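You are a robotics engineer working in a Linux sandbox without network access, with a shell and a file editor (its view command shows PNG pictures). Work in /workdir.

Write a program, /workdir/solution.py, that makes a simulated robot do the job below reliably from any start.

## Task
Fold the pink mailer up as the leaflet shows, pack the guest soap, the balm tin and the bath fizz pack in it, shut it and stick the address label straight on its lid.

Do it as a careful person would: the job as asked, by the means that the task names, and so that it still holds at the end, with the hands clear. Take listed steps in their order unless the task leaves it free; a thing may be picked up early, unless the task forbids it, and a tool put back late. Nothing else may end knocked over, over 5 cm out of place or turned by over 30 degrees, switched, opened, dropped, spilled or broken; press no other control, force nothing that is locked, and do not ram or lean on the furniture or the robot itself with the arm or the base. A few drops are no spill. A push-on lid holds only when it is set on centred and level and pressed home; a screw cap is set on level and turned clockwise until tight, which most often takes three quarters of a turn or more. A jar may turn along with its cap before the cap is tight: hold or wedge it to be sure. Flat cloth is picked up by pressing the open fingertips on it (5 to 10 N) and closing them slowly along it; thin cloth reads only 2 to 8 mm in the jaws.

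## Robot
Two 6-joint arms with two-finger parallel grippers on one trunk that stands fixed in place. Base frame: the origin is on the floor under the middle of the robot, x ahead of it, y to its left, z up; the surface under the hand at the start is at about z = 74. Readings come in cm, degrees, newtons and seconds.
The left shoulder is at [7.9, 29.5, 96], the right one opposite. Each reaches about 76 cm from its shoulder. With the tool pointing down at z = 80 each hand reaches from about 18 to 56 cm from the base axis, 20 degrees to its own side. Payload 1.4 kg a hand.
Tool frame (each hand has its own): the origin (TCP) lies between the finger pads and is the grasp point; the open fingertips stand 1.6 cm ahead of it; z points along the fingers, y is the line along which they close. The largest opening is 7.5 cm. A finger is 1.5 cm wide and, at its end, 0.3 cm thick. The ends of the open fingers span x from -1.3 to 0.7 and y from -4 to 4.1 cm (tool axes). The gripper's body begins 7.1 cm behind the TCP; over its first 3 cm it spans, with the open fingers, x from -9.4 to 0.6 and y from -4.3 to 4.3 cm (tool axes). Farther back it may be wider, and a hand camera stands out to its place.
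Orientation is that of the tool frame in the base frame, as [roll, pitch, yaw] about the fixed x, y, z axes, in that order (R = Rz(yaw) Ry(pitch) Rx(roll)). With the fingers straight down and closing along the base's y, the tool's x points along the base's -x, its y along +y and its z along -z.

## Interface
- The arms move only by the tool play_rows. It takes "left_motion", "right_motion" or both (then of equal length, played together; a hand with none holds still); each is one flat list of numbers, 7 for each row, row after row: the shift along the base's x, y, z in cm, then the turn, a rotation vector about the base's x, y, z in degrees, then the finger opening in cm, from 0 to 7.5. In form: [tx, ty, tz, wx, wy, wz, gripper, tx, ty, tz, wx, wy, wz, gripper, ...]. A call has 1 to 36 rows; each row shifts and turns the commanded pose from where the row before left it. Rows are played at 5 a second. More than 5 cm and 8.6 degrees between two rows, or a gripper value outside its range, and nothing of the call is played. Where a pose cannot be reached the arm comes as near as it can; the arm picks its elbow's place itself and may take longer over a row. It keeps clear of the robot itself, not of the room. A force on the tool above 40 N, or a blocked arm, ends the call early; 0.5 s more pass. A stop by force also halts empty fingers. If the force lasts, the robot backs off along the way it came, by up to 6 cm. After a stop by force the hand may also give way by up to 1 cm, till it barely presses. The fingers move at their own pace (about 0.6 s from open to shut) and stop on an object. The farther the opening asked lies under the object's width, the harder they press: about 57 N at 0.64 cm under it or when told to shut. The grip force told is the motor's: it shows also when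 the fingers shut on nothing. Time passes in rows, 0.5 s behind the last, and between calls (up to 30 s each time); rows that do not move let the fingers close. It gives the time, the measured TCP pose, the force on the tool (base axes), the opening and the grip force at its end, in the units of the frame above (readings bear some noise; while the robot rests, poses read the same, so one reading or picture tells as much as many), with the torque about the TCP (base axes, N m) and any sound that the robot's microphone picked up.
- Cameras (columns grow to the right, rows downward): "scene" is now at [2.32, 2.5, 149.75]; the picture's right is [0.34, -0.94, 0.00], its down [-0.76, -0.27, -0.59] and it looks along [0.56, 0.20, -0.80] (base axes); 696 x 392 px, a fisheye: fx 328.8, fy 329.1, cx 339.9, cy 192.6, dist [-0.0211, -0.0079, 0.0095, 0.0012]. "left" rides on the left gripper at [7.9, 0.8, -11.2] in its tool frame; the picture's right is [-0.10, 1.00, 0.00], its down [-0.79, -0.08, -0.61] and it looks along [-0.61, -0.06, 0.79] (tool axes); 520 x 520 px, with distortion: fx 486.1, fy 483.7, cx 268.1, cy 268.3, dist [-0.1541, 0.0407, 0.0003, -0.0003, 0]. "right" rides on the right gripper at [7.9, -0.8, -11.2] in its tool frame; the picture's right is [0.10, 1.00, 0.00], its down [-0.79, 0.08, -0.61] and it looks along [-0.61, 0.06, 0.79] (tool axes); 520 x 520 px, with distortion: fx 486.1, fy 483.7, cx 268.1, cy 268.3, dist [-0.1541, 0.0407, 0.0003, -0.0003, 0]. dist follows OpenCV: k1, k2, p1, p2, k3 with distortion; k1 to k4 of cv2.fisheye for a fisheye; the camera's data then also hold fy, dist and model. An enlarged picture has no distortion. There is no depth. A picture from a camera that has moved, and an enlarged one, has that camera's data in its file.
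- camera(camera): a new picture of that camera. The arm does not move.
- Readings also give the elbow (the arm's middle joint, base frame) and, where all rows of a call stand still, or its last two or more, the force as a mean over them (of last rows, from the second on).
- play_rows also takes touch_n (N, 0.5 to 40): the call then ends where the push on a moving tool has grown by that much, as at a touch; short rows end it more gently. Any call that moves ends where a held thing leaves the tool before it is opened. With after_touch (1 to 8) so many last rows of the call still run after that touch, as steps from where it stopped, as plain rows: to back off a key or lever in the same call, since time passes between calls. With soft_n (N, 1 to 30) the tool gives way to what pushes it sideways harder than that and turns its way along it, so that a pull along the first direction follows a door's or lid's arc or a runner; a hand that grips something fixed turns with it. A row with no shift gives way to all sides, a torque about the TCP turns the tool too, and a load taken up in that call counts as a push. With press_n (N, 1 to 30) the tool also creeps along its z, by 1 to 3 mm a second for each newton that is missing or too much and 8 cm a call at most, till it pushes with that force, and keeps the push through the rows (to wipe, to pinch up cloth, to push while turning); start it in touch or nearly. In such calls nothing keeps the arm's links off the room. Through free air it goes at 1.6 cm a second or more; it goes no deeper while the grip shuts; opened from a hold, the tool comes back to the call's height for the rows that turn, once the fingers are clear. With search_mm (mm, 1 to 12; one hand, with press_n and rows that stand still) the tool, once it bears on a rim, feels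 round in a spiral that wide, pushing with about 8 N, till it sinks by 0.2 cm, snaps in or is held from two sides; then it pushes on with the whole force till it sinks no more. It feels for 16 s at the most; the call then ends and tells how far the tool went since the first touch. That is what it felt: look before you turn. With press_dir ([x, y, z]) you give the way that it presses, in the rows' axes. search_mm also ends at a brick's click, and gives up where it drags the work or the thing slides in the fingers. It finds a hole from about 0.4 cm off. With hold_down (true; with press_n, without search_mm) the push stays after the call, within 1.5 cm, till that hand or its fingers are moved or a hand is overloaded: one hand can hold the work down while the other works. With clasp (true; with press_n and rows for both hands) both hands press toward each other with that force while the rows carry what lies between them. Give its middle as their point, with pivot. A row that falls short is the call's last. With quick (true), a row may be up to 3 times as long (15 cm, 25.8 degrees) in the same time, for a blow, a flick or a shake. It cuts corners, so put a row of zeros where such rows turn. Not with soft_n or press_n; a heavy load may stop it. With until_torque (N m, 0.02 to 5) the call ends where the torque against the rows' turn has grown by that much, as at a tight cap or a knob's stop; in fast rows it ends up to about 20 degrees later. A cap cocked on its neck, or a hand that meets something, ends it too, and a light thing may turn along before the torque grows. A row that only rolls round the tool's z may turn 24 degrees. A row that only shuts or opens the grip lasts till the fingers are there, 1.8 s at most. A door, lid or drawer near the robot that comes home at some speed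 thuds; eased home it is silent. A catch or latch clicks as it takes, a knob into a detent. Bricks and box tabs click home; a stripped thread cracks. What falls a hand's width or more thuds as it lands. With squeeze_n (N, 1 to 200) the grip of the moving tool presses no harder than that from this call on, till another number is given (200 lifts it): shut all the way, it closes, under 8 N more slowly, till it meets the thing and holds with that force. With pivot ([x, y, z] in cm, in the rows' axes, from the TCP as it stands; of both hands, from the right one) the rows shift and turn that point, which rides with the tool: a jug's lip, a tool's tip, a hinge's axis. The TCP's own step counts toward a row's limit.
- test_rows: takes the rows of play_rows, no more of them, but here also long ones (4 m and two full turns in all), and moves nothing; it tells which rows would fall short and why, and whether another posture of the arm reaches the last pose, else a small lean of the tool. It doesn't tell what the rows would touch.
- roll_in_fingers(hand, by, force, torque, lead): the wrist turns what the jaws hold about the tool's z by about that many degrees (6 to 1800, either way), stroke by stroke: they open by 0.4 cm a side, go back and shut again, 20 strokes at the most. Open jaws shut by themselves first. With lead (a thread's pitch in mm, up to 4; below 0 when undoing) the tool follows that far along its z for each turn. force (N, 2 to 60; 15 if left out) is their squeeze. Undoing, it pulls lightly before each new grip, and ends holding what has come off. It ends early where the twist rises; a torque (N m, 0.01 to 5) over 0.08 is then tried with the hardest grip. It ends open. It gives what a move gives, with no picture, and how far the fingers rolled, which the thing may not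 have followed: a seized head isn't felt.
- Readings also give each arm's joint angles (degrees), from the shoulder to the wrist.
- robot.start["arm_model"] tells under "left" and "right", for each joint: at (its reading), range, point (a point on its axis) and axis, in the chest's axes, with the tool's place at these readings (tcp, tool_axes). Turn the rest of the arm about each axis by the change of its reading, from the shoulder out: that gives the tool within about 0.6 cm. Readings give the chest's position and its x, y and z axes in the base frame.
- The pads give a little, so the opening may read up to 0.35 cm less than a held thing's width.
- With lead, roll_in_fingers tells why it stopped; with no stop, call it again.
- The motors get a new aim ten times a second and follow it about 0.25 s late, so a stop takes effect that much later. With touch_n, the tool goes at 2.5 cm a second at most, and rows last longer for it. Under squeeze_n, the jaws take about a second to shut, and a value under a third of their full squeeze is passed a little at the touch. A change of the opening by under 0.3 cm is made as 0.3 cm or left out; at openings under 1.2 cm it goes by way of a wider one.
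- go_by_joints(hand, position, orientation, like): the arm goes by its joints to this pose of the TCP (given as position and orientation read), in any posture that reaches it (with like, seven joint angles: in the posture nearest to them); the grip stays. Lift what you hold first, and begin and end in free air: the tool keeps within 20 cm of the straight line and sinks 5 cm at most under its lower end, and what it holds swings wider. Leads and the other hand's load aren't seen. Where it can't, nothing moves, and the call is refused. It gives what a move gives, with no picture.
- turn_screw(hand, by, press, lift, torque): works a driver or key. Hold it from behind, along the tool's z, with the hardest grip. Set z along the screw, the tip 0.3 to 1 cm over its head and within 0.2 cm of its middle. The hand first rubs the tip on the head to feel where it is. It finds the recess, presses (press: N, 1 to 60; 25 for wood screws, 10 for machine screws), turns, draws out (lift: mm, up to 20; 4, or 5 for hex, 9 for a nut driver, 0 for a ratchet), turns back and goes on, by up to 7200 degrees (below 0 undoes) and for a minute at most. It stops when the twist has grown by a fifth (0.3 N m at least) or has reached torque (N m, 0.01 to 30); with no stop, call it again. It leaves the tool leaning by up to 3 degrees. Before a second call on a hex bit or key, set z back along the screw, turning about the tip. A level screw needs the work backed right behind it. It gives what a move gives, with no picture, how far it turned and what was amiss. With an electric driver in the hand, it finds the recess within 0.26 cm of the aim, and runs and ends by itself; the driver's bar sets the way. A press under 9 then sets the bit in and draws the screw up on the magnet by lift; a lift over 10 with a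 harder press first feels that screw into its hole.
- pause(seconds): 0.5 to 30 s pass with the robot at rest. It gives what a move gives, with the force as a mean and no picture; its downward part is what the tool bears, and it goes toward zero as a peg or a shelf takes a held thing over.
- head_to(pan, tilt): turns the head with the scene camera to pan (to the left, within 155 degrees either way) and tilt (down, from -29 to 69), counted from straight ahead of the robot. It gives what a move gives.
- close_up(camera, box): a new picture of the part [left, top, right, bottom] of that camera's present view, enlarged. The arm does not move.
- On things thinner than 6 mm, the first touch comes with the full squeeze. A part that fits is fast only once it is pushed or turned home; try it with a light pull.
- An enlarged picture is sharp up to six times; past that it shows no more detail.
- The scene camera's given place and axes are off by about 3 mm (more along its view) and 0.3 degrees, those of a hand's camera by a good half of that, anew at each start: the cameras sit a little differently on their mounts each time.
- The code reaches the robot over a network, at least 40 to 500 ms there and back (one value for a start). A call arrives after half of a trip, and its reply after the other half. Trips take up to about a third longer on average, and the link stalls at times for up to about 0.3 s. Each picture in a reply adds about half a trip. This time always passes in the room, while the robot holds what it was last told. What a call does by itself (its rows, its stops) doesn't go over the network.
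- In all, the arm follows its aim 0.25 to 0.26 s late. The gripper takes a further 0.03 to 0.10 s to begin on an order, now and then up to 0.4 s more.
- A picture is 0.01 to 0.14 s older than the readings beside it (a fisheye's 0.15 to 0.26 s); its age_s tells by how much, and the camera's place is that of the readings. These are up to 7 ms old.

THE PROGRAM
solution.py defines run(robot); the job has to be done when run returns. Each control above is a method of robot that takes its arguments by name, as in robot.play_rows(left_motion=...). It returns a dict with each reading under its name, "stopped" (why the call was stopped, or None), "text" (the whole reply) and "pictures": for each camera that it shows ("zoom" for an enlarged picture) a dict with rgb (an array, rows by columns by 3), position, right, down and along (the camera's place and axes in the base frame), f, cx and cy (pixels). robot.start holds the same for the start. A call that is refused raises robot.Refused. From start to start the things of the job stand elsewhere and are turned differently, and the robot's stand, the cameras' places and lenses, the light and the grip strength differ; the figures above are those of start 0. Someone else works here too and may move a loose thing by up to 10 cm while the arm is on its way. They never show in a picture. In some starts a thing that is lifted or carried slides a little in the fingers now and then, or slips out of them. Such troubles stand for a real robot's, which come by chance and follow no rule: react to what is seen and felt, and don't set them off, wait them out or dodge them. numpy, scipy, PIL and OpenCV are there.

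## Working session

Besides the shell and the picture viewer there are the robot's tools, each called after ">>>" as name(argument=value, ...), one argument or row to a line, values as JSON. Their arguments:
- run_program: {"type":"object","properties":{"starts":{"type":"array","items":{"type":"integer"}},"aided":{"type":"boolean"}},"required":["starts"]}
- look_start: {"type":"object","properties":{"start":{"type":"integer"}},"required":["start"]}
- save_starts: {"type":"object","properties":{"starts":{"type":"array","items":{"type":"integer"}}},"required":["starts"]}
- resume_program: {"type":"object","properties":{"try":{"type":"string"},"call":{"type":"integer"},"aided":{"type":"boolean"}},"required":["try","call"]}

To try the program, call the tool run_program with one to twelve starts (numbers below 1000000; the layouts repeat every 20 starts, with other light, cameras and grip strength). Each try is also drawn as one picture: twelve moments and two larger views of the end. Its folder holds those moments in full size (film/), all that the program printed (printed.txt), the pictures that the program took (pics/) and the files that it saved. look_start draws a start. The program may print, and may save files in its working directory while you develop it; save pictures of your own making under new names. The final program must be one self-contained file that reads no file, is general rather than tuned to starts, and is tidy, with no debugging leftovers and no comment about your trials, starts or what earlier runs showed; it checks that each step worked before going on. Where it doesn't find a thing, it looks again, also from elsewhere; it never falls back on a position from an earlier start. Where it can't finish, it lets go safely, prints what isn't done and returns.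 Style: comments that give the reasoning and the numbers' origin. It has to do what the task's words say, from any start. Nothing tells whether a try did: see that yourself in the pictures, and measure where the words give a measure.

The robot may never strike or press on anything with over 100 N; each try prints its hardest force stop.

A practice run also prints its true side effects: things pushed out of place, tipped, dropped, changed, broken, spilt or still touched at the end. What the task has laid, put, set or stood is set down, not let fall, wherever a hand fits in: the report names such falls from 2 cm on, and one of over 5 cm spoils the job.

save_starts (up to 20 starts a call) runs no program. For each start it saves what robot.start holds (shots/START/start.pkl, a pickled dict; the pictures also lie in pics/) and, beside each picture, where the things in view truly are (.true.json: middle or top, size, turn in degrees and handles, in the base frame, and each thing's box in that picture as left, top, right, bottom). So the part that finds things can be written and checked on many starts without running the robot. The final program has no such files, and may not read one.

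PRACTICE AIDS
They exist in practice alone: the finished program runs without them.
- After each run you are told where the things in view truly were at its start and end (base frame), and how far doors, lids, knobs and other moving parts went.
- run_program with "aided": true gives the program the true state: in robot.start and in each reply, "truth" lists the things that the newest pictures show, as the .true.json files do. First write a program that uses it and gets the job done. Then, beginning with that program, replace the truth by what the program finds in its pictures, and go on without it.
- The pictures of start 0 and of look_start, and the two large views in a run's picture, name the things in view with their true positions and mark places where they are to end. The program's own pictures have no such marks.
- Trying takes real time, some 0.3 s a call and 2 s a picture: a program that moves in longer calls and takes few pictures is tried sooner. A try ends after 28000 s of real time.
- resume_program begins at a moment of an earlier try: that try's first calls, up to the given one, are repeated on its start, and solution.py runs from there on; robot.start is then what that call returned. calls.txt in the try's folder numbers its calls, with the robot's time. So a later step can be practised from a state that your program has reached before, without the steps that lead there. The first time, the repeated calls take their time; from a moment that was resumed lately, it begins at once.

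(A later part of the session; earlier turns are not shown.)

View /workdir/pics/m.png

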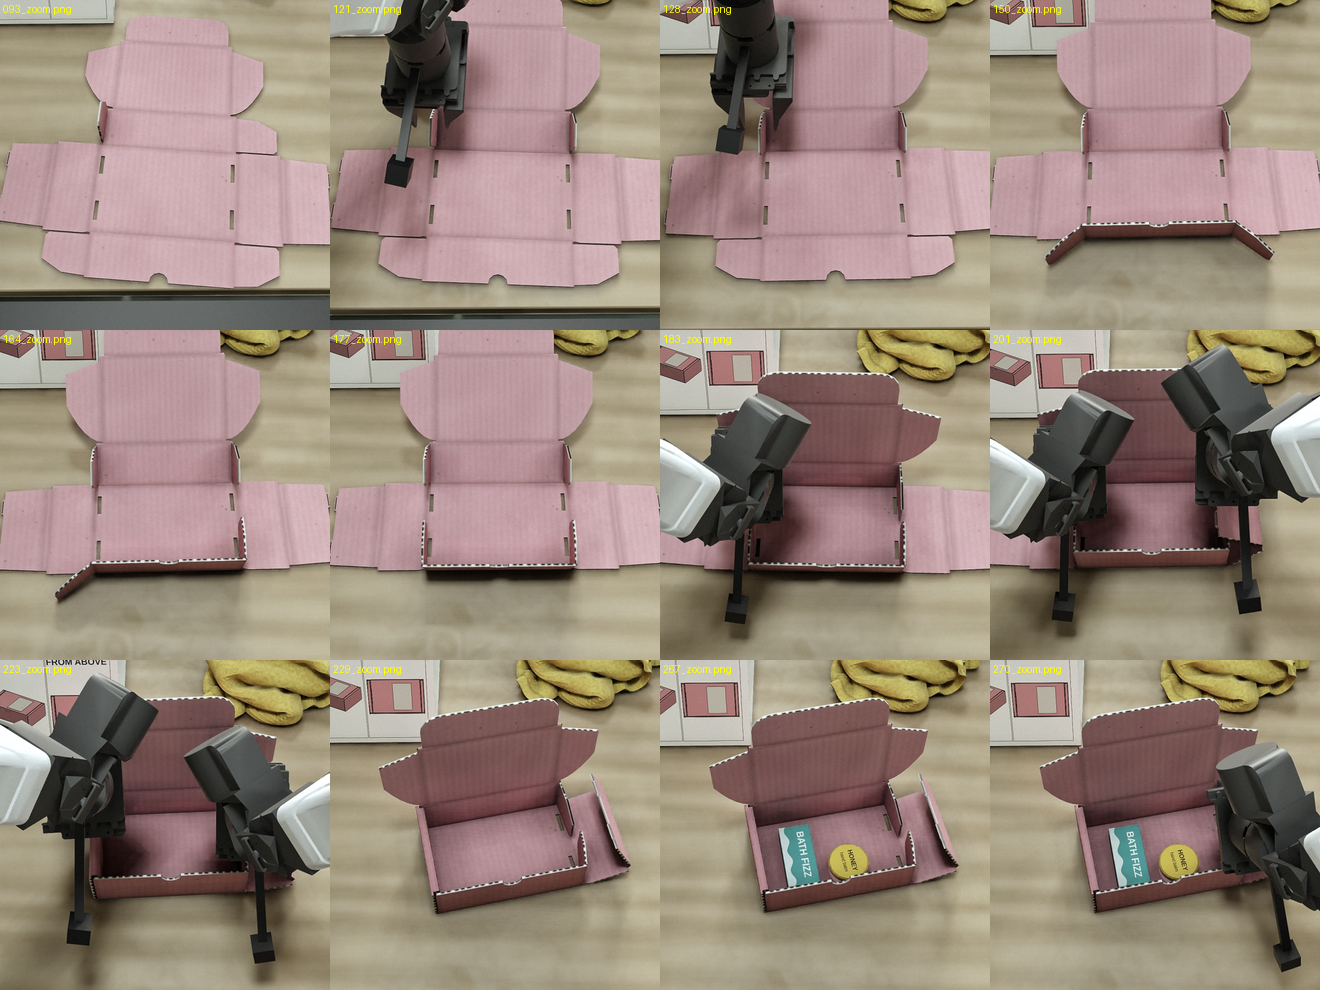

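>>> run_program(
  starts=[3,5,7,8,12,13,18,19],
  aided=true,
)

```text
start 3: the program ran to its end; ended at 512 s after 186 calls; force stops 0; side effects: none; picture: runs/099_start3/film.png
truly, at the start (base frame, cm): pink mailer middle [40.4, 3.2, 74.1], turned -57.0 degrees; guest soap middle [41.5, 27.7, 75.9], turned -25.0 degrees; pink mailer inside top [40.7, 3.4, 74.3], turned -57.0 degrees; balm tin middle [44.8, 34.8, 75.8], turned -25.0 degrees; bath fizz pack middle [48.1, 41.9, 76.0], turned -25.0 degrees; address label middle [40.2, -42.4, 81.5], turned -69.0 degrees; pink mailer front wall middle [33.4, -1.4, 74.1], turned to 0.0 degrees (shut 90.0, open 0.0); pink mailer right front ear middle [39.5, -10.5, 74.1], turned to -0.0 degrees (shut 90.0, open 0.0); pink mailer left front ear middle [27.5, 7.9, 74.1], turned to -0.0 degrees (shut 90.0, open 0.0); pink mailer right outer wall middle [46.7, -6.4, 74.1], turned to -0.0 degrees (shut 90.0, open 0.0); pink mailer right wall top middle [48.3, -8.9, 74.1], turned to 0.0 degrees (shut 90.0, open 0.0); pink mailer left outer wall middle [34.0, 12.8, 74.1], turned to -0.0 degrees (shut 90.0, open 0.0); pink mailer right inner wall middle [49.9, -11.4, 74.1], turned to 0.0 degrees (shut 90.0, open 0.0); pink mailer left wall top middle [32.4, 15.3, 74.1], turned to 0.0 degrees (shut 90.0, open 0.0); pink mailer back wall middle [47.3, 7.7, 74.1], turned to -0.0 degrees (shut 90.0, open 0.0); pink mailer left inner wall middle [30.8, 17.7, 74.1], turned to 0.0 degrees (shut 90.0, open 0.0)
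truly, at the end (base frame, cm): pink mailer middle [38.5, 4.4, 74.2], turned -65.0 degrees; guest soap middle [41.5, 27.7, 75.9], turned -25.0 degrees; pink mailer inside top [38.9, 4.5, 74.3], turned -65.0 degrees; address label middle [40.2, -42.4, 81.5], turned -69.0 degrees; label feeder middle [43.7, -41.1, 77.7], turned -69.0 degrees; gift board middle [44.8, 34.8, 74.4], turned -25.0 degrees; pink mailer left inner wall middle [31.1, 20.1, 74.2], turned to -0.0 degrees (shut 90.0, open 0.0); pink mailer left wall top middle [32.4, 17.5, 74.2], turned to -0.1 degrees (shut 90.0, open 0.0); pink mailer left lid wing middle [48.0, 19.4, 79.9], turned to 0.0 degrees (shut 90.0, open 0.0); pink mailer left outer wall middle [33.6, 14.8, 74.2], turned to 0.1 degrees (shut 90.0, open 0.0); pink mailer left back ear middle [40.7, 14.9, 77.6], turned to 87.5 degrees (shut 90.0, open 0.0); pink mailer left front ear middle [26.9, 11.0, 75.7], turned to -4.8 degrees (shut 90.0, open 0.0); pink mailer right front ear middle [36.2, -8.8, 75.7], turned to -4.8 degrees (shut 90.0, open 0.0); pink mailer right inner wall middle [45.9, -11.4, 74.2], turned to 0.1 degrees (shut 90.0, open 0.0)
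truly, parts that move: pink mailer front wall turns from 90 (shut) to 0 (open) degrees: 0 at the start, 0 to 145.1 on the way, 39.9 at the end; pink mailer right front ear turns from 90 (shut) to 0 (open) degrees: -0 at the start, -23.9 to 0.8 on the way, -4.8 at the end; pink mailer left front ear turns from 90 (shut) to 0 (open) degrees: -0 at the start, -21.9 to 1.4 on the way, -4.8 at the end; pink mailer right outer wall turns from 90 (shut) to 0 (open) degrees: -0 at the start, -0 to 1.1 on the way, 0 at the end; pink mailer right wall top turns from 90 (shut) to 0 (open) degrees: 0 at the start, -0.1 to 0.2 on the way, 0.2 at the end; pink mailer left outer wall turns from 90 (shut) to 0 (open) degrees: -0 at the start, -0 to 1.1 on the way, 0.1 at the end; pink mailer right inner wall turns from 90 (shut) to 0 (open) degrees: 0 at the start, 0 to 0.1 on the way, 0.1 at the end; pink mailer left wall top turns from 90 (shut) to 0 (open) degrees: 0 at the start, -0.1 to 0.2 on the way, -0.1 at the end

start 5: the program ran to its end; ended at 435 s after 155 calls; force stops 0; side effects: none; picture: runs/099_start5/film.png
truly, at the start (base frame, cm): pink mailer middle [40.2, -1.0, 74.1], turned -87.0 degrees; guest soap middle [48.1, 23.7, 75.9], turned -64.0 degrees; pink mailer inside top [40.6, -1.0, 74.3], turned -87.0 degrees; balm tin middle [55.1, 27.2, 75.8], turned -64.0 degrees; bath fizz pack middle [62.1, 30.6, 76.0], turned -64.0 degrees; pink mailer right front ear middle [32.6, -12.3, 74.1], turned to -0.0 degrees (shut 90.0, open 0.0); pink mailer front wall middle [32.0, -1.4, 74.1], turned to 0.0 degrees (shut 90.0, open 0.0); pink mailer right outer wall middle [40.7, -12.5, 74.1], turned to -0.0 degrees (shut 90.0, open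 0.0); pink mailer right wall top middle [40.9, -15.5, 74.1], turned to 0.0 degrees (shut 90.0, open 0.0); pink mailer right inner wall middle [41.0, -18.4, 74.1], turned to 0.0 degrees (shut 90.0, open 0.0); pink mailer left front ear middle [31.6, 9.6, 74.1], turned to -0.0 degrees (shut 90.0, open 0.0); pink mailer right back ear middle [48.9, -11.6, 74.1], turned to 0.0 degrees (shut 90.0, open 0.0); pink mailer left outer wall middle [39.7, 10.5, 74.1], turned to -0.0 degrees (shut 90.0, open 0.0); pink mailer back wall middle [48.5, -0.7, 74.1], turned to -0.0 degrees (shut 90.0, open 0.0); pink mailer left wall top middle [39.6, 13.5, 74.1], turned to 0.0 degrees (shut 90.0, open 0.0); pink mailer left inner wall middle [39.5, 16.4, 74.1], turned to 0.0 degrees (shut 90.0, open 0.0)
truly, at the end (base frame, cm): pink mailer middle [35.0, -3.0, 74.1], turned -87.0 degrees; pink mailer inside top [35.4, -2.9, 74.3], turned -87.0 degrees; address label middle [48.3, -43.4, 81.5], turned -80.0 degrees; label feeder middle [52.1, -42.7, 77.7], turned -80.0 degrees; pink mailer right inner wall middle [35.9, -20.3, 74.2], turned to 0.1 degrees (shut 90.0, open 0.0); pink mailer right wall top middle [35.7, -17.4, 74.2], turned to -0.1 degrees (shut 90.0, open 0.0); pink mailer right front ear middle [31.7, -12.0, 77.1], turned to 80.1 degrees (shut 90.0, open 0.0); pink mailer right outer wall middle [35.6, -14.4, 74.2], turned to 0.1 degrees (shut 90.0, open 0.0); pink mailer left inner wall middle [34.1, 14.4, 74.2], turned to 0.0 degrees (shut 90.0, open 0.0); pink mailer right back ear middle [41.7, -11.2, 77.6], turned to 88.9 degrees (shut 90.0, open 0.0); pink mailer left wall top middle [34.2, 11.5, 74.2], turned to 0.0 degrees (shut 90.0, open 0.0); gift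 board middle [55.1, 27.2, 74.4], turned -64.0 degrees
truly, parts that move: pink mailer right front ear turns from 90 (shut) to 0 (open) degrees: -0 at the start, -78.8 to 154.3 on the way, 80.1 at the end; pink mailer front wall turns from 90 (shut) to 0 (open) degrees: 0 at the start, 0 to 161 on the way, 79.9 at the end; pink mailer right outer wall turns from 90 (shut) to 0 (open) degrees: -0 at the start, -0 to 1 on the way, 0.1 at the end; pink mailer right wall top turns from 90 (shut) to 0 (open) degrees: 0 at the start, -0.1 to 0.2 on the way, -0.1 at the end; pink mailer right inner wall turns from 90 (shut) to 0 (open) degrees: 0 at the start, 0 to 0.1 on the way, 0.1 at the end; pink mailer left front ear turns from 90 (shut) to 0 (open) degrees: -0 at the start, -78.8 to 167.6 on the way, 90.2 at the end; pink mailer right back ear turns from 90 (shut) to 0 (open) degrees: 0 at the start, 0 to 172 on the way, 88.9 at the end; pink mailer left outer wall turns from 90 (shut) to 0 (open) degrees: -0 at the start, -0 to 1 on the way, 0.1 at the end

start 7: the program ran to its end; ended at 369 s after 142 calls; force stops 0; side effects: none; picture: runs/099_start7/film.png
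truly, at the start (base frame, cm): pink mailer middle [26.9, -9.9, 74.1], turned -97.0 degrees; guest soap middle [41.9, 34.3, 75.9], turned 140.0 degrees; pink mailer inside top [27.3, -10.0, 74.3], turned -97.0 degrees; balm tin middle [36.9, 28.3, 75.8], turned 140.0 degrees; bath fizz pack middle [31.9, 22.3, 76.0], turned 140.0 degrees; address label middle [35.5, -37.8, 81.5], turned -72.0 degrees; pink mailer back wall middle [35.1, -10.9, 74.1], turned to -0.0 degrees (shut 90.0, open 0.0); pink mailer left inner wall middle [29.0, 7.4, 74.1], turned to 0.0 degrees (shut 90.0, open 0.0); pink mailer left wall top middle [28.6, 4.5, 74.1], turned to 0.0 degrees (shut 90.0, open 0.0); pink mailer right back ear middle [33.7, -21.8, 74.1], turned to 0.0 degrees (shut 90.0, open 0.0); pink mailer right outer wall middle [25.5, -21.3, 74.1], turned to -0.0 degrees (shut 90.0, open 0.0); pink mailer left outer wall middle [28.3, 1.5, 74.1], turned to -0.0 degrees (shut 90.0, open 0.0); pink mailer lid middle [43.2, -11.9, 74.1], turned to -0.0 degrees (shut 90.0, open 0.0); pink mailer front wall middle [18.7, -8.9, 74.1], turned to 0.0 degrees (shut 90.0, open 0.0); pink mailer left back ear middle [36.3, 0.0, 74.1], turned to 0.0 degrees (shut 90.0, open 0.0); pink mailer right wall top middle [25.1, -24.3, 74.1], turned to 0.0 degrees (shut 90.0, open 0.0)
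truly, at the end (base frame, cm): pink mailer middle [36.6, -5.4, 74.1], turned -96.0 degrees; pink mailer inside top [37.0, -5.5, 74.3], turned -96.0 degrees; address label middle [35.5, -37.8, 81.5], turned -72.0 degrees; label feeder middle [39.1, -36.6, 77.7], turned -72.0 degrees; pink mailer right inner wall middle [34.6, -22.7, 74.2], turned to 0.0 degrees (shut 90.0, open 0.0); pink mailer right wall top middle [35.0, -19.8, 74.2], turned to -0.1 degrees (shut 90.0, open 0.0); pink mailer right outer wall middle [35.3, -16.8, 74.2], turned to 0.1 degrees (shut 90.0, open 0.0); pink mailer right front ear middle [31.9, -13.5, 77.1], turned to 88.7 degrees (shut 90.0, open 0.0); pink mailer right back ear middle [42.0, -14.7, 77.6], turned to 87.8 degrees (shut 90.0, open 0.0); pink mailer right lid wing middle [50.3, -16.6, 80.0], turned to 0.0 degrees (shut 90.0, open 0.0); pink mailer left inner wall middle [38.5, 11.9, 74.2], turned to 0.1 degrees (shut 90.0, open 0.0)
truly, parts that move: pink mailer back wall turns from 90 (shut) to 0 (open) degrees: -0 at the start, -0 to 83.2 on the way, 32.6 at the end; pink mailer left inner wall turns from 90 (shut) to 0 (open) degrees: 0 at the start, 0 to 0.1 on the way, 0.1 at the end; pink mailer left wall top turns from 90 (shut) to 0 (open) degrees: 0 at the start, 0 to 0.1 on the way, 0.1 at the end; pink mailer right back ear turns from 90 (shut) to 0 (open) degrees: 0 at the start, 0 to 172 on the way, 87.8 at the end; pink mailer right outer wall turns from 90 (shut) to 0 (open) degrees: -0 at the start, -0 to 1 on the way, 0.1 at the end; pink mailer left outer wall turns from 90 (shut) to 0 (open) degrees: -0 at the start, -0 to 1 on the way, 0.1 at the end; pink mailer lid turns from 90 (shut) to 0 (open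) degrees: -0 at the start, -0.4 to -0 on the way, -0.4 at the end; pink mailer front wall turns from 90 (shut) to 0 (open) degrees: 0 at the start, 0 to 161.4 on the way, 78.9 at the end

start 8: the program ran to its end; ended at 492 s after 212 calls; force stops 1, the hardest at 42 N; side effects: none; picture: runs/099_start8/film.png
truly, at the start (base frame, cm): pink mailer middle [39.9, 10.6, 74.1], turned -79.0 degrees; guest soap middle [46.0, 48.1, 75.9], turned 107.0 degrees; pink mailer inside top [40.3, 10.7, 74.3], turned -79.0 degrees; balm tin middle [38.5, 45.9, 75.8], turned 106.0 degrees; bath fizz pack middle [31.0, 43.7, 76.0], turned 107.0 degrees; address label middle [37.1, -31.7, 81.5], turned -55.0 degrees; label feeder middle [40.2, -29.5, 77.7], turned -55.0 degrees; pink mailer left inner wall middle [36.7, 27.7, 74.1], turned to 0.0 degrees (shut 90.0, open 0.0); gift board middle [38.5, 45.9, 74.4], turned 107.0 degrees; pink mailer left wall top middle [37.3, 24.9, 74.1], turned to 0.0 degrees (shut 90.0, open 0.0); pink mailer left outer wall middle [37.8, 21.9, 74.1], turned to -0.0 degrees (shut 90.0, open 0.0); pink mailer left front ear middle [29.9, 19.9, 74.1], turned to -0.0 degrees (shut 90.0, open 0.0); pink mailer left back ear middle [45.9, 22.9, 74.1], turned to 0.0 degrees (shut 90.0, open 0.0); pink mailer left lid wing middle [54.4, 23.1, 74.1], turned to 0.0 degrees (shut 90.0, open 0.0); pink mailer front wall middle [31.8, 9.1, 74.1], turned to 0.0 degrees (shut 90.0, open 0.0); pink mailer back wall middle [48.1, 12.2, 74.1], turned to -0.0 degrees (shut 90.0, open 0.0)
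truly, at the end (base frame, cm): pink mailer middle [39.2, -0.1, 74.1], turned -69.0 degrees; pink mailer inside top [39.6, 0.1, 74.3], turned -69.0 degrees; address label middle [37.1, -31.7, 81.5], turned -55.0 degrees; label feeder middle [40.2, -29.5, 77.7], turned -55.0 degrees; pink mailer left inner wall middle [33.0, 16.2, 74.2], turned to 0.0 degrees (shut 90.0, open 0.0); pink mailer left wall top middle [34.1, 13.5, 74.2], turned to -0.0 degrees (shut 90.0, open 0.0); pink mailer right inner wall middle [45.3, -16.3, 74.2], turned to -0.0 degrees (shut 90.0, open 0.0); pink mailer right front ear middle [38.8, -9.9, 77.1], turned to 75.9 degrees (shut 90.0, open 0.0); pink mailer left outer wall middle [35.1, 10.7, 74.2], turned to 0.0 degrees (shut 90.0, open 0.0); pink mailer right wall top middle [44.3, -13.6, 74.2], turned to -0.0 degrees (shut 90.0, open 0.0); pink mailer left lid wing middle [49.9, 14.3, 79.6], turned to 0.0 degrees (shut 90.0, open 0.0); pink mailer left back ear middle [42.3, 10.3, 77.6], turned to 87.0 degrees (shut 90.0, open 0.0)
truly, parts that move: pink mailer left inner wall turns from 90 (shut) to 0 (open) degrees: 0 at the start, 0 to 0.1 on the way, 0 at the end; pink mailer left wall top turns from 90 (shut) to 0 (open) degrees: 0 at the start, -0.1 to 0 on the way, -0 at the end; pink mailer left outer wall turns from 90 (shut) to 0 (open) degrees: -0 at the start, -0 to 1 on the way, 0 at the end; pink mailer left front ear turns from 90 (shut) to 0 (open) degrees: -0 at the start, -75.8 to 168.3 on the way, 86.6 at the end; pink mailer left back ear turns from 90 (shut) to 0 (open) degrees: 0 at the start, 0 to 172 on the way, 87 at the end; pink mailer left lid wing turns from 90 (shut) to 0 (open) degrees: 0 at the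 start, 0 to 0 on the way, 0 at the end; pink mailer front wall turns from 90 (shut) to 0 (open) degrees: 0 at the start, 0 to 160.3 on the way, 77.3 at the end; pink mailer back wall turns from 90 (shut) to 0 (open) degrees: -0 at the start, -0 to 82.2 on the way, 30.2 at the end

start 12: the program ran to its end; ended at 324 s after 140 calls; force stops 0; side effects: none; picture: runs/099_start12/film.png
truly, at the start (base frame, cm): pink mailer middle [28.5, 4.5, 74.1], turned -94.0 degrees; guest soap middle [41.2, 49.1, 75.9], turned 137.0 degrees; pink mailer inside top [28.9, 4.5, 74.3], turned -94.0 degrees; balm tin middle [35.9, 43.3, 75.8], turned 137.0 degrees; bath fizz pack middle [30.7, 37.6, 76.0], turned 137.0 degrees; address label middle [32.2, -29.0, 81.5], turned -70.0 degrees; pink mailer right outer wall middle [27.8, -7.0, 74.1], turned to -0.0 degrees (shut 90.0, open 0.0); pink mailer front wall middle [20.3, 5.0, 74.1], turned to 0.0 degrees (shut 90.0, open 0.0); pink mailer right front ear middle [19.7, -5.9, 74.1], turned to -0.0 degrees (shut 90.0, open 0.0); pink mailer right wall top middle [27.6, -10.0, 74.1], turned to 0.0 degrees (shut 90.0, open 0.0); pink mailer back wall middle [36.8, 4.0, 74.1], turned to -0.0 degrees (shut 90.0, open 0.0); pink mailer right back ear middle [36.0, -7.0, 74.1], turned to 0.0 degrees (shut 90.0, open 0.0); pink mailer right inner wall middle [27.4, -12.9, 74.1], turned to 0.0 degrees (shut 90.0, open 0.0); pink mailer left outer wall middle [29.3, 16.0, 74.1], turned to -0.0 degrees (shut 90.0, open 0.0); pink mailer left front ear middle [21.1, 16.0, 74.1], turned to -0.0 degrees (shut 90.0, open 0.0); pink mailer lid middle [45.0, 3.4, 74.1], turned to -0.0 degrees (shut 90.0,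 open 0.0)
truly, at the end (base frame, cm): pink mailer middle [37.3, 5.0, 74.2], turned -90.0 degrees; pink mailer inside top [37.7, 5.0, 74.3], turned -90.0 degrees; address label middle [32.2, -29.0, 81.5], turned -70.0 degrees; label feeder middle [35.8, -27.7, 77.7], turned -70.0 degrees; pink mailer left inner wall middle [37.3, 22.4, 74.2], turned to -0.0 degrees (shut 90.0, open 0.0); pink mailer left wall top middle [37.3, 19.5, 74.2], turned to 0.0 degrees (shut 90.0, open 0.0); pink mailer left front ear middle [33.2, 13.5, 77.3], turned to 89.7 degrees (shut 90.0, open 0.0); pink mailer left outer wall middle [37.3, 16.5, 74.2], turned to 0.0 degrees (shut 90.0, open 0.0); pink mailer left back ear middle [43.7, 13.7, 77.6], turned to 86.8 degrees (shut 90.0, open 0.0); pink mailer right inner wall middle [37.4, -12.4, 74.2], turned to 0.0 degrees (shut 90.0, open 0.0); mailer leaflet middle [66.9, 38.1, 87.3], turned -91.0 degrees; pink mailer left lid wing middle [52.1, 14.7, 80.1], turned to 0.0 degrees (shut 90.0, open 0.0)
truly, parts that move: pink mailer right outer wall turns from 90 (shut) to 0 (open) degrees: -0 at the start, -0 to 1 on the way, 0.3 at the end; pink mailer front wall turns from 90 (shut) to 0 (open) degrees: 0 at the start, 0 to 159.9 on the way, 71.2 at the end; pink mailer right front ear turns from 90 (shut) to 0 (open) degrees: -0 at the start, -72.4 to 167.2 on the way, 85.6 at the end; pink mailer right wall top turns from 90 (shut) to 0 (open) degrees: 0 at the start, 0 to 0.2 on the way, 0.2 at the end; pink mailer back wall turns from 90 (shut) to 0 (open) degrees: -0 at the start, -0 to 82.3 on the way, 33.4 at the end; pink mailer right back ear turns from 90 (shut) to 0 (open) degrees: 0 at the start, 0 to 168.2 on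 the way, 86.1 at the end; pink mailer right inner wall turns from 90 (shut) to 0 (open) degrees: 0 at the start, 0 to 0.1 on the way, 0 at the end; pink mailer left outer wall turns from 90 (shut) to 0 (open) degrees: -0 at the start, -0 to 1 on the way, 0 at the end

start 13: the program ran to its end; ended at 445 s after 158 calls; force stops 0; side effects: none; picture: runs/099_start13/film.png
truly, at the start (base frame, cm): pink mailer middle [45.2, -1.7, 74.1], turned -135.0 degrees; guest soap middle [36.7, 27.8, 75.9], turned -78.0 degrees; pink mailer inside top [45.5, -2.0, 74.3], turned -135.0 degrees; balm tin middle [44.3, 29.5, 75.8], turned -78.0 degrees; bath fizz pack middle [51.9, 31.2, 76.0], turned -78.0 degrees; address label middle [44.4, -39.2, 81.5], turned -105.0 degrees; gift board middle [44.3, 29.5, 74.4], turned -78.0 degrees; pink mailer left front ear middle [47.2, 11.8, 74.1], turned to -0.0 degrees (shut 90.0, open 0.0); pink mailer front wall middle [39.3, 4.1, 74.1], turned to 0.0 degrees (shut 90.0, open 0.0); pink mailer right front ear middle [31.7, -3.7, 74.1], turned to -0.0 degrees (shut 90.0, open 0.0); pink mailer right inner wall middle [32.9, -14.0, 74.1], turned to 0.0 degrees (shut 90.0, open 0.0); pink mailer right wall top middle [35.0, -12.0, 74.1], turned to 0.0 degrees (shut 90.0, open 0.0); pink mailer left outer wall middle [53.3, 6.4, 74.1], turned to -0.0 degrees (shut 90.0, open 0.0); pink mailer right outer wall middle [37.1, -9.9, 74.1], turned to -0.0 degrees (shut 90.0, open 0.0); pink mailer left wall top middle [55.4, 8.6, 74.1], turned to 0.0 degrees (shut 90.0, open 0.0); pink mailer left inner wall middle [57.5, 10.6, 74.1], turned to 0.0 degrees (shut 90.0, open 0.0)
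truly, at the end (base frame, cm): pink mailer middle [35.2, -0.8, 74.2], turned -90.0 degrees; pink mailer inside top [35.6, -0.8, 74.3], turned -90.0 degrees; address label middle [44.4, -39.2, 81.5], turned -105.0 degrees; label feeder middle [48.1, -40.2, 77.7], turned -105.0 degrees; pink mailer right inner wall middle [35.1, -18.2, 74.2], turned to -0.0 degrees (shut 90.0, open 0.0); pink mailer left inner wall middle [35.3, 16.6, 74.2], turned to 0.0 degrees (shut 90.0, open 0.0); pink mailer right wall top middle [35.1, -15.3, 74.2], turned to -0.1 degrees (shut 90.0, open 0.0); pink mailer left wall top middle [35.3, 13.7, 74.2], turned to 0.2 degrees (shut 90.0, open 0.0); pink mailer right front ear middle [31.3, -9.6, 77.2], turned to 81.6 degrees (shut 90.0, open 0.0); pink mailer right outer wall middle [35.1, -12.3, 74.2], turned to 0.2 degrees (shut 90.0, open 0.0); pink mailer left outer wall middle [35.3, 10.7, 74.2], turned to 0.0 degrees (shut 90.0, open 0.0); pink mailer left front ear middle [31.4, 7.9, 77.2], turned to 87.1 degrees (shut 90.0, open 0.0); pink mailer right back ear middle [41.6, -9.4, 77.6], turned to 87.7 degrees (shut 90.0, open 0.0)
truly, parts that move: pink mailer left front ear turns from 90 (shut) to 0 (open) degrees: -0 at the start, -78.7 to 167.8 on the way, 87.1 at the end; pink mailer front wall turns from 90 (shut) to 0 (open) degrees: 0 at the start, 0 to 161 on the way, 76.3 at the end; pink mailer right front ear turns from 90 (shut) to 0 (open) degrees: -0 at the start, -78.7 to 158.1 on the way, 81.6 at the end; pink mailer right inner wall turns from 90 (shut) to 0 (open) degrees: 0 at the start, 0 to 0.1 on the way, -0 at the end; pink mailer right wall top turns from 90 (shut) to 0 (open) degrees: 0 at the start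, -0.1 to 0.3 on the way, -0.1 at the end; pink mailer left outer wall turns from 90 (shut) to 0 (open) degrees: -0 at the start, -0 to 1 on the way, 0 at the end; pink mailer right outer wall turns from 90 (shut) to 0 (open) degrees: -0 at the start, -0 to 0.8 on the way, 0.2 at the end; pink mailer left wall top turns from 90 (shut) to 0 (open) degrees: 0 at the start, 0 to 0.2 on the way, 0.2 at the end

start 18: the program ran to its end; ended at 366 s after 143 calls; force stops 0; side effects: none; picture: runs/099_start18/film.png
truly, at the start (base frame, cm): pink mailer middle [32.5, -9.6, 74.1], turned -64.0 degrees; guest soap middle [35.2, 19.8, 75.9], turned -41.0 degrees; pink mailer inside top [32.8, -9.5, 74.3], turned -64.0 degrees; balm tin middle [40.3, 25.7, 75.8], turned -41.0 degrees; bath fizz pack middle [45.4, 31.6, 76.0], turned -41.0 degrees; address label middle [42.5, -37.9, 81.5], turned -119.0 degrees; pink mailer front wall middle [25.1, -13.3, 74.1], turned to 0.0 degrees (shut 90.0, open 0.0); pink mailer left inner wall middle [24.7, 5.9, 74.1], turned to 0.0 degrees (shut 90.0, open 0.0); pink mailer left back ear middle [34.9, 3.8, 74.1], turned to 0.0 degrees (shut 90.0, open 0.0); pink mailer right outer wall middle [37.6, -19.9, 74.1], turned to -0.0 degrees (shut 90.0, open 0.0); pink mailer right front ear middle [30.0, -23.1, 74.1], turned to -0.0 degrees (shut 90.0, open 0.0); pink mailer left wall top middle [26.0, 3.3, 74.1], turned to 0.0 degrees (shut 90.0, open 0.0); pink mailer left outer wall middle [27.4, 0.7, 74.1], turned to -0.0 degrees (shut 90.0, open 0.0); pink mailer back wall middle [39.9, -5.9, 74.1], turned to -0.0 degrees (shut 90.0, open 0.0); pink mailer right wall top middle [38.9, -22.6, 74.1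], turned to 0.0 degrees (shut 90.0, open 0.0); pink mailer left lid wing middle [43.0, 6.3, 74.1], turned to 0.0 degrees (shut 90.0, open 0.0)
truly, at the end (base frame, cm): pink mailer middle [35.5, -7.2, 74.1], turned -89.0 degrees; pink mailer inside top [35.9, -7.2, 74.3], turned -89.0 degrees; address label middle [42.5, -37.9, 81.5], turned -119.0 degrees; label feeder middle [45.8, -39.8, 77.7], turned -119.0 degrees; pink mailer right inner wall middle [35.7, -24.6, 74.2], turned to -0.0 degrees (shut 90.0, open 0.0); pink mailer right wall top middle [35.7, -21.7, 74.2], turned to -0.0 degrees (shut 90.0, open 0.0); pink mailer right front ear middle [31.9, -15.8, 77.1], turned to 87.6 degrees (shut 90.0, open 0.0); pink mailer right outer wall middle [35.7, -18.7, 74.2], turned to 0.1 degrees (shut 90.0, open 0.0); pink mailer right back ear middle [42.1, -15.7, 77.6], turned to 86.8 degrees (shut 90.0, open 0.0); pink mailer right lid wing middle [50.5, -16.6, 80.0], turned to 0.0 degrees (shut 90.0, open 0.0); pink mailer left inner wall middle [35.3, 10.3, 74.2], turned to 0.1 degrees (shut 90.0, open 0.0); pink mailer front wall middle [29.3, -7.2, 76.7], turned to 78.3 degrees (shut 90.0, open 0.0)
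truly, parts that move: pink mailer front wall turns from 90 (shut) to 0 (open) degrees: 0 at the start, 0 to 161.5 on the way, 78.3 at the end; pink mailer left inner wall turns from 90 (shut) to 0 (open) degrees: 0 at the start, 0 to 0.1 on the way, 0.1 at the end; pink mailer left back ear turns from 90 (shut) to 0 (open) degrees: 0 at the start, 0 to 172 on the way, 89.7 at the end; pink mailer right outer wall turns from 90 (shut) to 0 (open) degrees: -0 at the start, -0 to 1 on the way, 0.1 at the end; pink mailer right front ear turns from 90 (shut) to 0 (open) degrees: -0 at the start, -78.9 to 162.4 on the way, 87.6 at the end; pink mailer left wall top turns from 90 (shut) to 0 (open) degrees: 0 at the start, 0 to 0.2 on the way, 0.2 at the end; pink mailer left outer wall turns from 90 (shut) to 0 (open) degrees: -0 at the start, -0 to 1 on the way, 0 at the end; pink mailer back wall turns from 90 (shut) to 0 (open) degrees: -0 at the start, -0 to 83.1 on the way, 32.8 at the end

start 19: the program ran to its end; ended at 424 s after 146 calls; force stops 0; side effects: none; picture: runs/099_start19/film.png
truly, at the start (base frame, cm): pink mailer middle [41.0, -3.1, 74.1], turned -110.0 degrees; guest soap middle [62.8, 35.9, 75.9], turned 119.0 degrees; pink mailer inside top [41.4, -3.2, 74.3], turned -110.0 degrees; balm tin middle [55.9, 32.2, 75.8], turned 119.0 degrees; bath fizz pack middle [49.1, 28.4, 76.0], turned 119.0 degrees; address label middle [44.6, -40.4, 81.5], turned -69.0 degrees; label feeder middle [48.2, -39.1, 77.7], turned -69.0 degrees; pink mailer right inner wall middle [35.1, -19.4, 74.1], turned to 0.0 degrees (shut 90.0, open 0.0); pink mailer right wall top middle [36.1, -16.7, 74.1], turned to 0.0 degrees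 (shut 90.0, open 0.0); pink mailer right outer wall middle [37.1, -13.9, 74.1], turned to -0.0 degrees (shut 90.0, open 0.0); pink mailer right back ear middle [44.9, -16.2, 74.1], turned to 0.0 degrees (shut 90.0, open 0.0); pink mailer right front ear middle [29.6, -10.6, 74.1], turned to -0.0 degrees (shut 90.0, open 0.0); pink mailer right lid wing middle [53.3, -17.7, 74.1], turned to 0.0 degrees (shut 90.0, open 0.0)
truly, at the end (base frame, cm): pink mailer middle [35.4, -0.5, 74.2], turned -90.0 degrees; pink mailer inside top [35.8, -0.5, 74.3], turned -90.0 degrees; address label middle [44.6, -40.4, 81.5], turned -69.0 degrees; label feeder middle [48.2, -39.1, 77.7], turned -69.0 degrees; pink mailer right inner wall middle [35.6, -17.9, 74.2], turned to 0.1 degrees (shut 90.0, open 0.0); pink mailer left inner wall middle [35.3, 16.9, 74.2], turned to 0.0 degrees (shut 90.0, open 0.0); pink mailer right wall top middle [35.5, -15.0, 74.2], turned to 0.0 degrees (shut 90.0, open 0.0); pink mailer left wall top middle [35.4, 14.0, 74.2], turned to 0.1 degrees (shut 90.0, open 0.0); pink mailer right front ear middle [27.3, -11.5, 74.2], turned to 0.5 degrees (shut 90.0, open 0.0); pink mailer right outer wall middle [35.5, -12.0, 74.2], turned to 0.1 degrees (shut 90.0, open 0.0); pink mailer left front ear middle [27.2, 10.4, 74.2], turned to 1.0 degrees (shut 90.0, open 0.0); pink mailer left outer wall middle [35.4, 11.0, 74.2], turned to -0.0 degrees (shut 90.0, open 0.0)
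truly, parts that move: pink mailer right inner wall turns from 90 (shut) to 0 (open) degrees: 0 at the start, 0 to 0.1 on the way, 0.1 at the end; pink mailer right wall top turns from 90 (shut) to 0 (open) degrees: 0 at the start, -0.1 to 0.2 on the way, 0 at the end; pink mailer right outer wall turns from 90 (shut) to 0 (open) degrees: -0 at the start, -0 to 0.9 on the way, 0.1 at the end; pink mailer right back ear turns from 90 (shut) to 0 (open) degrees: 0 at the start, 0 to 169.9 on the way, 89.3 at the end; pink mailer right front ear turns from 90 (shut) to 0 (open) degrees: -0 at the start, -0 to 0.5 on the way, 0.5 at the end; pink mailer right lid wing turns from 90 (shut) to 0 (open) degrees: 0 at the start, 0 to 0 on the way, 0 at the end; pink mailer left front ear turns from 90 (shut) to 0 (open) degrees: -0 at the start, -0 to 1.3 on the way, 1 at the end; pink mailer front wall turns from 90 (shut) to 0 (open) degrees: 0 at the start, 0 to 0.3 on the way, 0.2 at the end
```

```bash
cd /workdir && ./S 099
```

```text
#### runs/099_start12
<calibrate> 35(045); <survey> 
  nominal {'feeder': 3.8}
  best 0.9 (32.0, 4.0, 0, None) {'feeder': 0.2}
 48(062); <lay_out> 66(084) LBe90; 84(106) RBe86; <back_ears> 
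  nominal {'feeder': 3.9}
  best 1.0 (38.0, 6.0, 0, 'right') {}
 90(113) B24; 96(121) B36; <back> 115(143) F84 LFe-36 RFe-36; 126(156) F79 LFe-32 RFe86; 138(169) F71 LFe90; <front> 
  elf.roll_side, other)
  ~~~~~~~~~~^^^^^^^^^^^^^^^^^^^^^^^^^^^^^^^^^^^^^^^^^^^^^^^^^^^^^^^^^^^^^^^^^^^^^^^^^^^^^^^^^^^^
  File "solution.py", line 1136, in until
  raise Failed("could not " + what)
  <run_path>.Failed: could not roll the right wall
  
 139(170);
#### runs/099_start13
<calibrate> 35(047); <survey> 
  nominal {'guest soap': 0.6}
  best 0.4 (((0, 14.5), (0, -14.5)), 140) {}
 48(062); 54(070); 60(078); 66(086); <lay_out> 84(107) LBe92; 102(128) RBe89; <back_ears> 108(135) B24; 114(142) B36; <back> 134(164) F90 LFe-41 RFe-41; 145(177) F80 LFe-36 RFe82; 156(189) F76 LFe87; <front> 
  elf.roll_side, other)
  ~~~~~~~~~~^^^^^^^^^^^^^^^^^^^^^^^^^^^^^^^^^^^^^^^^^^^^^^^^^^^^^^^^^^^^^^^^^^^^^^^^^^^^^^^^^^^^
  File "solution.py", line 1136, in until
  raise Failed("could not " + what)
  <run_path>.Failed: could not roll the right wall
  
 157(190);
#### runs/099_start18
<calibrate> 35(047); <survey> 
  nominal {'guest soap': 4.6, 'board': 6.7}
  best 1.3 (32.0, -8.0, 0, None) {}
  nominal {'trunk': 1.1}
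  best 0.5 (((3, 9), (0, -14.5)), 115) {}
 48(063); <lay_out> 66(086) LBe90; 84(107) RBe90; <back_ears> 
  nominal {'guest soap': 4.7, 'board': 7.8}
  best 1.3 (38.0, -8.0, 0, 'right') {}
 90(115) B24; 96(122) B36; <back> 118(147) F93 LFe-43 RFe-43; 130(161) F81 LFe-39 RFe88; 141(173) F78 LFe90; <front> 
  elf.roll_side, other)
  ~~~~~~~~~~^^^^^^^^^^^^^^^^^^^^^^^^^^^^^^^^^^^^^^^^^^^^^^^^^^^^^^^^^^^^^^^^^^^^^^^^^^^^^^^^^^^^
  File "solution.py", line 1136, in until
  raise Failed("could not " + what)
  <run_path>.Failed: could not roll the right wall
  
 142(174);
#### runs/099_start19
<calibrate> 35(047); <survey> 48(063); 54(071); 60(080); <lay_out> 78(101) LBe91; 96(122) RBe90; <back_ears> 102(129) B24; 108(136) B37; <back> 
  !! 110 ["right hand out of reach, approached as far as the arm can: row 29 (row 29: the arm would meet the robot's body; short by 0.8 cm and 0.0 degrees)"]
  raise the front wall: a move ended early: the arm would meet the robot's body
 117(147); 
  !! 119 ["right hand out of reach, approached as far as the arm can: row 29 (row 29: the arm would meet the robot's body; short by 0.7 cm and 0.0 degrees)"]
  raise the front wall: a move ended early: the arm would meet the robot's body
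 126(158); 
  !! 128 ["right hand out of reach, approached as far as the arm can: row 29 (row 29: the arm would meet the robot's body; short by 0.9 cm and 0.0 degrees)"]
  raise the front wall: a move ended early: the arm would meet the robot's body
 135(168); 
  !! 137 ["right hand out of reach, approached as far as the arm can: row 29 (row 29: the arm would meet the robot's body; short by 0.8 cm and 0.0 degrees)"]
  raise the front wall: a move ended early: the arm would meet the robot's body
 144(179); 
  .front_hand)
  ~~~~~~~~~~^^^^^^^^^^^^^^^^^^^^^^^^^^^^^^^^^^^^^^^^^^^^^^^^^^^^^^^^^^^^^^^^^^^^^^^^^^^^^^^^^^^^^^^^^^^^
  File "solution.py", line 1136, in until
  raise Failed("could not " + what)
  <run_path>.Failed: could not raise the front wall
  
 145(180);
#### runs/099_start3
<calibrate> 35(048); <survey> 48(064); 54(072); 60(080); <lay_out> 78(102) LBe90; 96(123) RBe90; <back_ears> 102(130) B24; 108(137) B37; <back> 
  !! 110 ["right hand out of reach, approached as far as the arm can: row 30 (row 30: the arm would meet the robot's body; short by 0.8 cm and 0.0 degrees)"]
  raise the front wall: a move ended early: the arm would meet the robot's body
 117(148) B34; 138(171) F82 LFe-7 RFe-8; 154(189) F49; 164(200) F42; 174(211); 184(222); 
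  hand)
  ~~~~~~~~~~^^^^^^^^^^^^^^^^^^^^^^^^^^^^^^^^^^^^^^^^^^^^^^^^^^^^^^^^^^^^^^^^^^^^^^^^^^^^^^^^^^^^^^^^^^^^^^^
  File "solution.py", line 1136, in until
  raise Failed("could not " + what)
  <run_path>.Failed: could not fold the right front ear
  
 185(223);
#### runs/099_start5
<calibrate> 35(047); <survey> 48(063); 54(071); 60(080); <lay_out> 78(101) LBe90; 96(122) RBe92; <back_ears> 
  nominal {'guest soap': 0.4, 'board': 2.1}
  best 1.0 (38.0, -6.0, 0, 'right') {}
 102(129) B25; 108(136) B38; <back> 130(161) F94 LFe-43 RFe-43; 142(175) F81 LFe-39 RFe80; 153(187) LFe90; <front> 
  elf.roll_side, other)
  ~~~~~~~~~~^^^^^^^^^^^^^^^^^^^^^^^^^^^^^^^^^^^^^^^^^^^^^^^^^^^^^^^^^^^^^^^^^^^^^^^^^^^^^^^^^^^^
  File "solution.py", line 1136, in until
  raise Failed("could not " + what)
  <run_path>.Failed: could not roll the right wall
  
 154(188);
#### runs/099_start7
<calibrate> 33(043); <survey> 
  nominal {'bath fizz pack': 2.8, 'board': 5.5}
  best 1.0 (32.0, -6.0, 0, None) {}
  nominal {'trunk': 3.2}
 46(059); <lay_out> 64(083) LBe90; 82(105) RBe90; <back_ears> 
  nominal {'bath fizz pack': 2.8, 'board': 5.5}
  best 1.6 (38.0, -6.0, -10, 'right') {}
 88(113) B24; 94(120) B36; <back> 116(146) F93 LFe-43 RFe-43; 128(160) F81 LFe-40 RFe89; 140(173) LFe89; <front> 
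  elf.roll_side, other)
  ~~~~~~~~~~^^^^^^^^^^^^^^^^^^^^^^^^^^^^^^^^^^^^^^^^^^^^^^^^^^^^^^^^^^^^^^^^^^^^^^^^^^^^^^^^^^^^
  File "solution.py", line 1136, in until
  raise Failed("could not " + what)
  <run_path>.Failed: could not roll the right wall
  
 141(174);
#### runs/099_start8
<calibrate> 35(047); <survey> 48(063); 54(072); <lay_out> 72(094) LBe89; 90(115) RBe88; <back_ears> 96(122) B24; 102(129) B36; <back> 
  !! 104 ["right hand out of reach, approached as far as the arm can: row 30 (row 30: the arm would meet the robot's body; short by 0.7 cm and 0.0 degrees)"]
  raise the front wall: a move ended early: the arm would meet the robot's body
 110(140); 
  !! 126 ['stops so far: 1, the hardest at 42 N', 'stopped in row 1 (right hand): the force on the tool passed its limit at 42 N (the readings are from after the stop); the commanded pose is now the measured one']
  !! 127 ['stops so far: 1, the hardest at 42 N']
  !! 128 ['stops so far: 1, the hardest at 42 N']
  raise the front wall: a move ended early: stopped in row 1 (right hand): the force on the tool passed its limit at 42 N (the readings are from after the stop); the commanded pose is now the measured one
  !! 129 ['stops so far: 1, the hardest at 42 N']
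  !! 130 ['stops so far: 1, the hardest at 42 N']
  !! 131 ['stops so far: 1, the hardest at 42 N']
  !! 132 ['stops so far: 1, the hardest at 42 N']
 133(165) F40; 
  !! 134 ['stops so far: 1, the hardest at 42 N']
  !! 135 ['stops so far: 1, the hardest at 42 N']
  !! 136 ['stops so far: 1, the hardest at 42 N']
  !! 137 ['stops so far: 1, the hardest at 42 N']
  !! 138 ['stops so far: 1, the hardest at 42 N']
  !! 139 ['stops so far: 1, the hardest at 42 N']
  !! 140 ['stops so far: 1, the hardest at 42 N']
  !! 141 ['stops so far: 1, the hardest at 42 N']
  !! 142 ['stops so far: 1, the hardest at 42 N']
  !! 143 ['stops so far: 1, the hardest at 42 N']
  !! 144 ['stops so far: 1, the hardest at 42 N']
  !! 145 ['stops so far: 1, the hardest at 42 N']
  !! 146 ['stops so far: 1, the hardest at 42 N']
  !! 147 ['stops so far: 1, the hardest at 42 N']
  !! 148 ['stops so far: 1, the hardest at 42 N']
  !! 149 ['stops so far: 1, the hardest at 42 N']
  !! 150 ['stops so far: 1, the hardest at 42 N']
  !! 151 ['stops so far: 1, the hardest at 42 N']
  !! 152 ['stops so far: 1, the hardest at 42 N']
  !! 153 ['stops so far: 1, the hardest at 42 N']
 154(189) B29 F89 LFe-39 RFe-39; 
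  !! 155 ['stops so far: 1, the hardest at 42 N']
  !! 156 ['stops so far: 1, the hardest at 42 N']
  !! 157 ['stops so far: 1, the hardest at 42 N']
  !! 158 ['stops so far: 1, the hardest at 42 N']
  !! 159 ['stops so far: 1, the hardest at 42 N']
  !! 160 ['stops so far: 1, the hardest at 42 N']
  !! 161 ['stops so far: 1, the hardest at 42 N']
  !! 162 ['stops so far: 1, the hardest at 42 N']
  !! 163 ['stops so far: 1, the hardest at 42 N']
  !! 164 ['stops so far: 1, the hardest at 42 N']
  !! 165 ['stops so far: 1, the hardest at 42 N']
  !! 166 ['stops so far: 1, the hardest at 42 N']
  !! 167 ['stops so far: 1, the hardest at 42 N']
  !! 168 ['stops so far: 1, the hardest at 42 N']
  !! 169 ['stops so far: 1, the hardest at 42 N']
 170(206) F80 LFe-35 RFe62; 
  !! 171 ['stops so far: 1, the hardest at 42 N']
  !! 172 ['stops so far: 1, the hardest at 42 N']
  !! 173 ['stops so far: 1, the hardest at 42 N']
  !! 174 ['stops so far: 1, the hardest at 42 N']
  !! 175 ['stops so far: 1, the hardest at 42 N']
  !! 176 ['stops so far: 1, the hardest at 42 N']
  !! 177 ['stops so far: 1, the hardest at 42 N']
  !! 178 ['stops so far: 1, the hardest at 42 N']
  !! 179 ['stops so far: 1, the hardest at 42 N']
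  !! 180 ['stops so far: 1, the hardest at 42 N']
  !! 181 ['stops so far: 1, the hardest at 42 N']
  !! 182 ['stops so far: 1, the hardest at 42 N']
  !! 183 ['stops so far: 1, the hardest at 42 N']
  !! 184 ['stops so far: 1, the hardest at 42 N']
  !! 185 ['stops so far: 1, the hardest at 42 N']
 186(224) LFe-32; 
  !! 187 ['stops so far: 1, the hardest at 42 N']
  !! 188 ['stops so far: 1, the hardest at 42 N']
  !! 189 ['stops so far: 1, the hardest at 42 N']
  !! 190 ['stops so far: 1, the hardest at 42 N']
  !! 191 ['stops so far: 1, the hardest at 42 N']
  !! 192 ['stops so far: 1, the hardest at 42 N']
  !! 193 ['stops so far: 1, the hardest at 42 N']
  !! 194 ['stops so far: 1, the hardest at 42 N']
  !! 195 ['stops so far: 1, the hardest at 42 N']
  !! 196 ['stops so far: 1, the hardest at 42 N']
  !! 197 ['stops so far: 1, the hardest at 42 N']
 198(237) RFe76; 
  !! 199 ['stops so far: 1, the hardest at 42 N']
  !! 200 ['stops so far: 1, the hardest at 42 N']
  !! 201 ['stops so far: 1, the hardest at 42 N']
  !! 202 ['stops so far: 1, the hardest at 42 N']
  !! 203 ['stops so far: 1, the hardest at 42 N']
  !! 204 ['stops so far: 1, the hardest at 42 N']
  !! 205 ['stops so far: 1, the hardest at 42 N']
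  !! 206 ['stops so far: 1, the hardest at 42 N']
  !! 207 ['stops so far: 1, the hardest at 42 N']
  !! 208 ['stops so far: 1, the hardest at 42 N']
 209(249) LFe87; <front> 
  elf.roll_side, other)
  ~~~~~~~~~~^^^^^^^^^^^^^^^^^^^^^^^^^^^^^^^^^^^^^^^^^^^^^^^^^^^^^^^^^^^^^^^^^^^^^^^^^^^^^^^^^^^^
  File "solution.py", line 1136, in until
  raise Failed("could not " + what)
  <run_path>.Failed: could not roll the right wall
  
 210(250);
```

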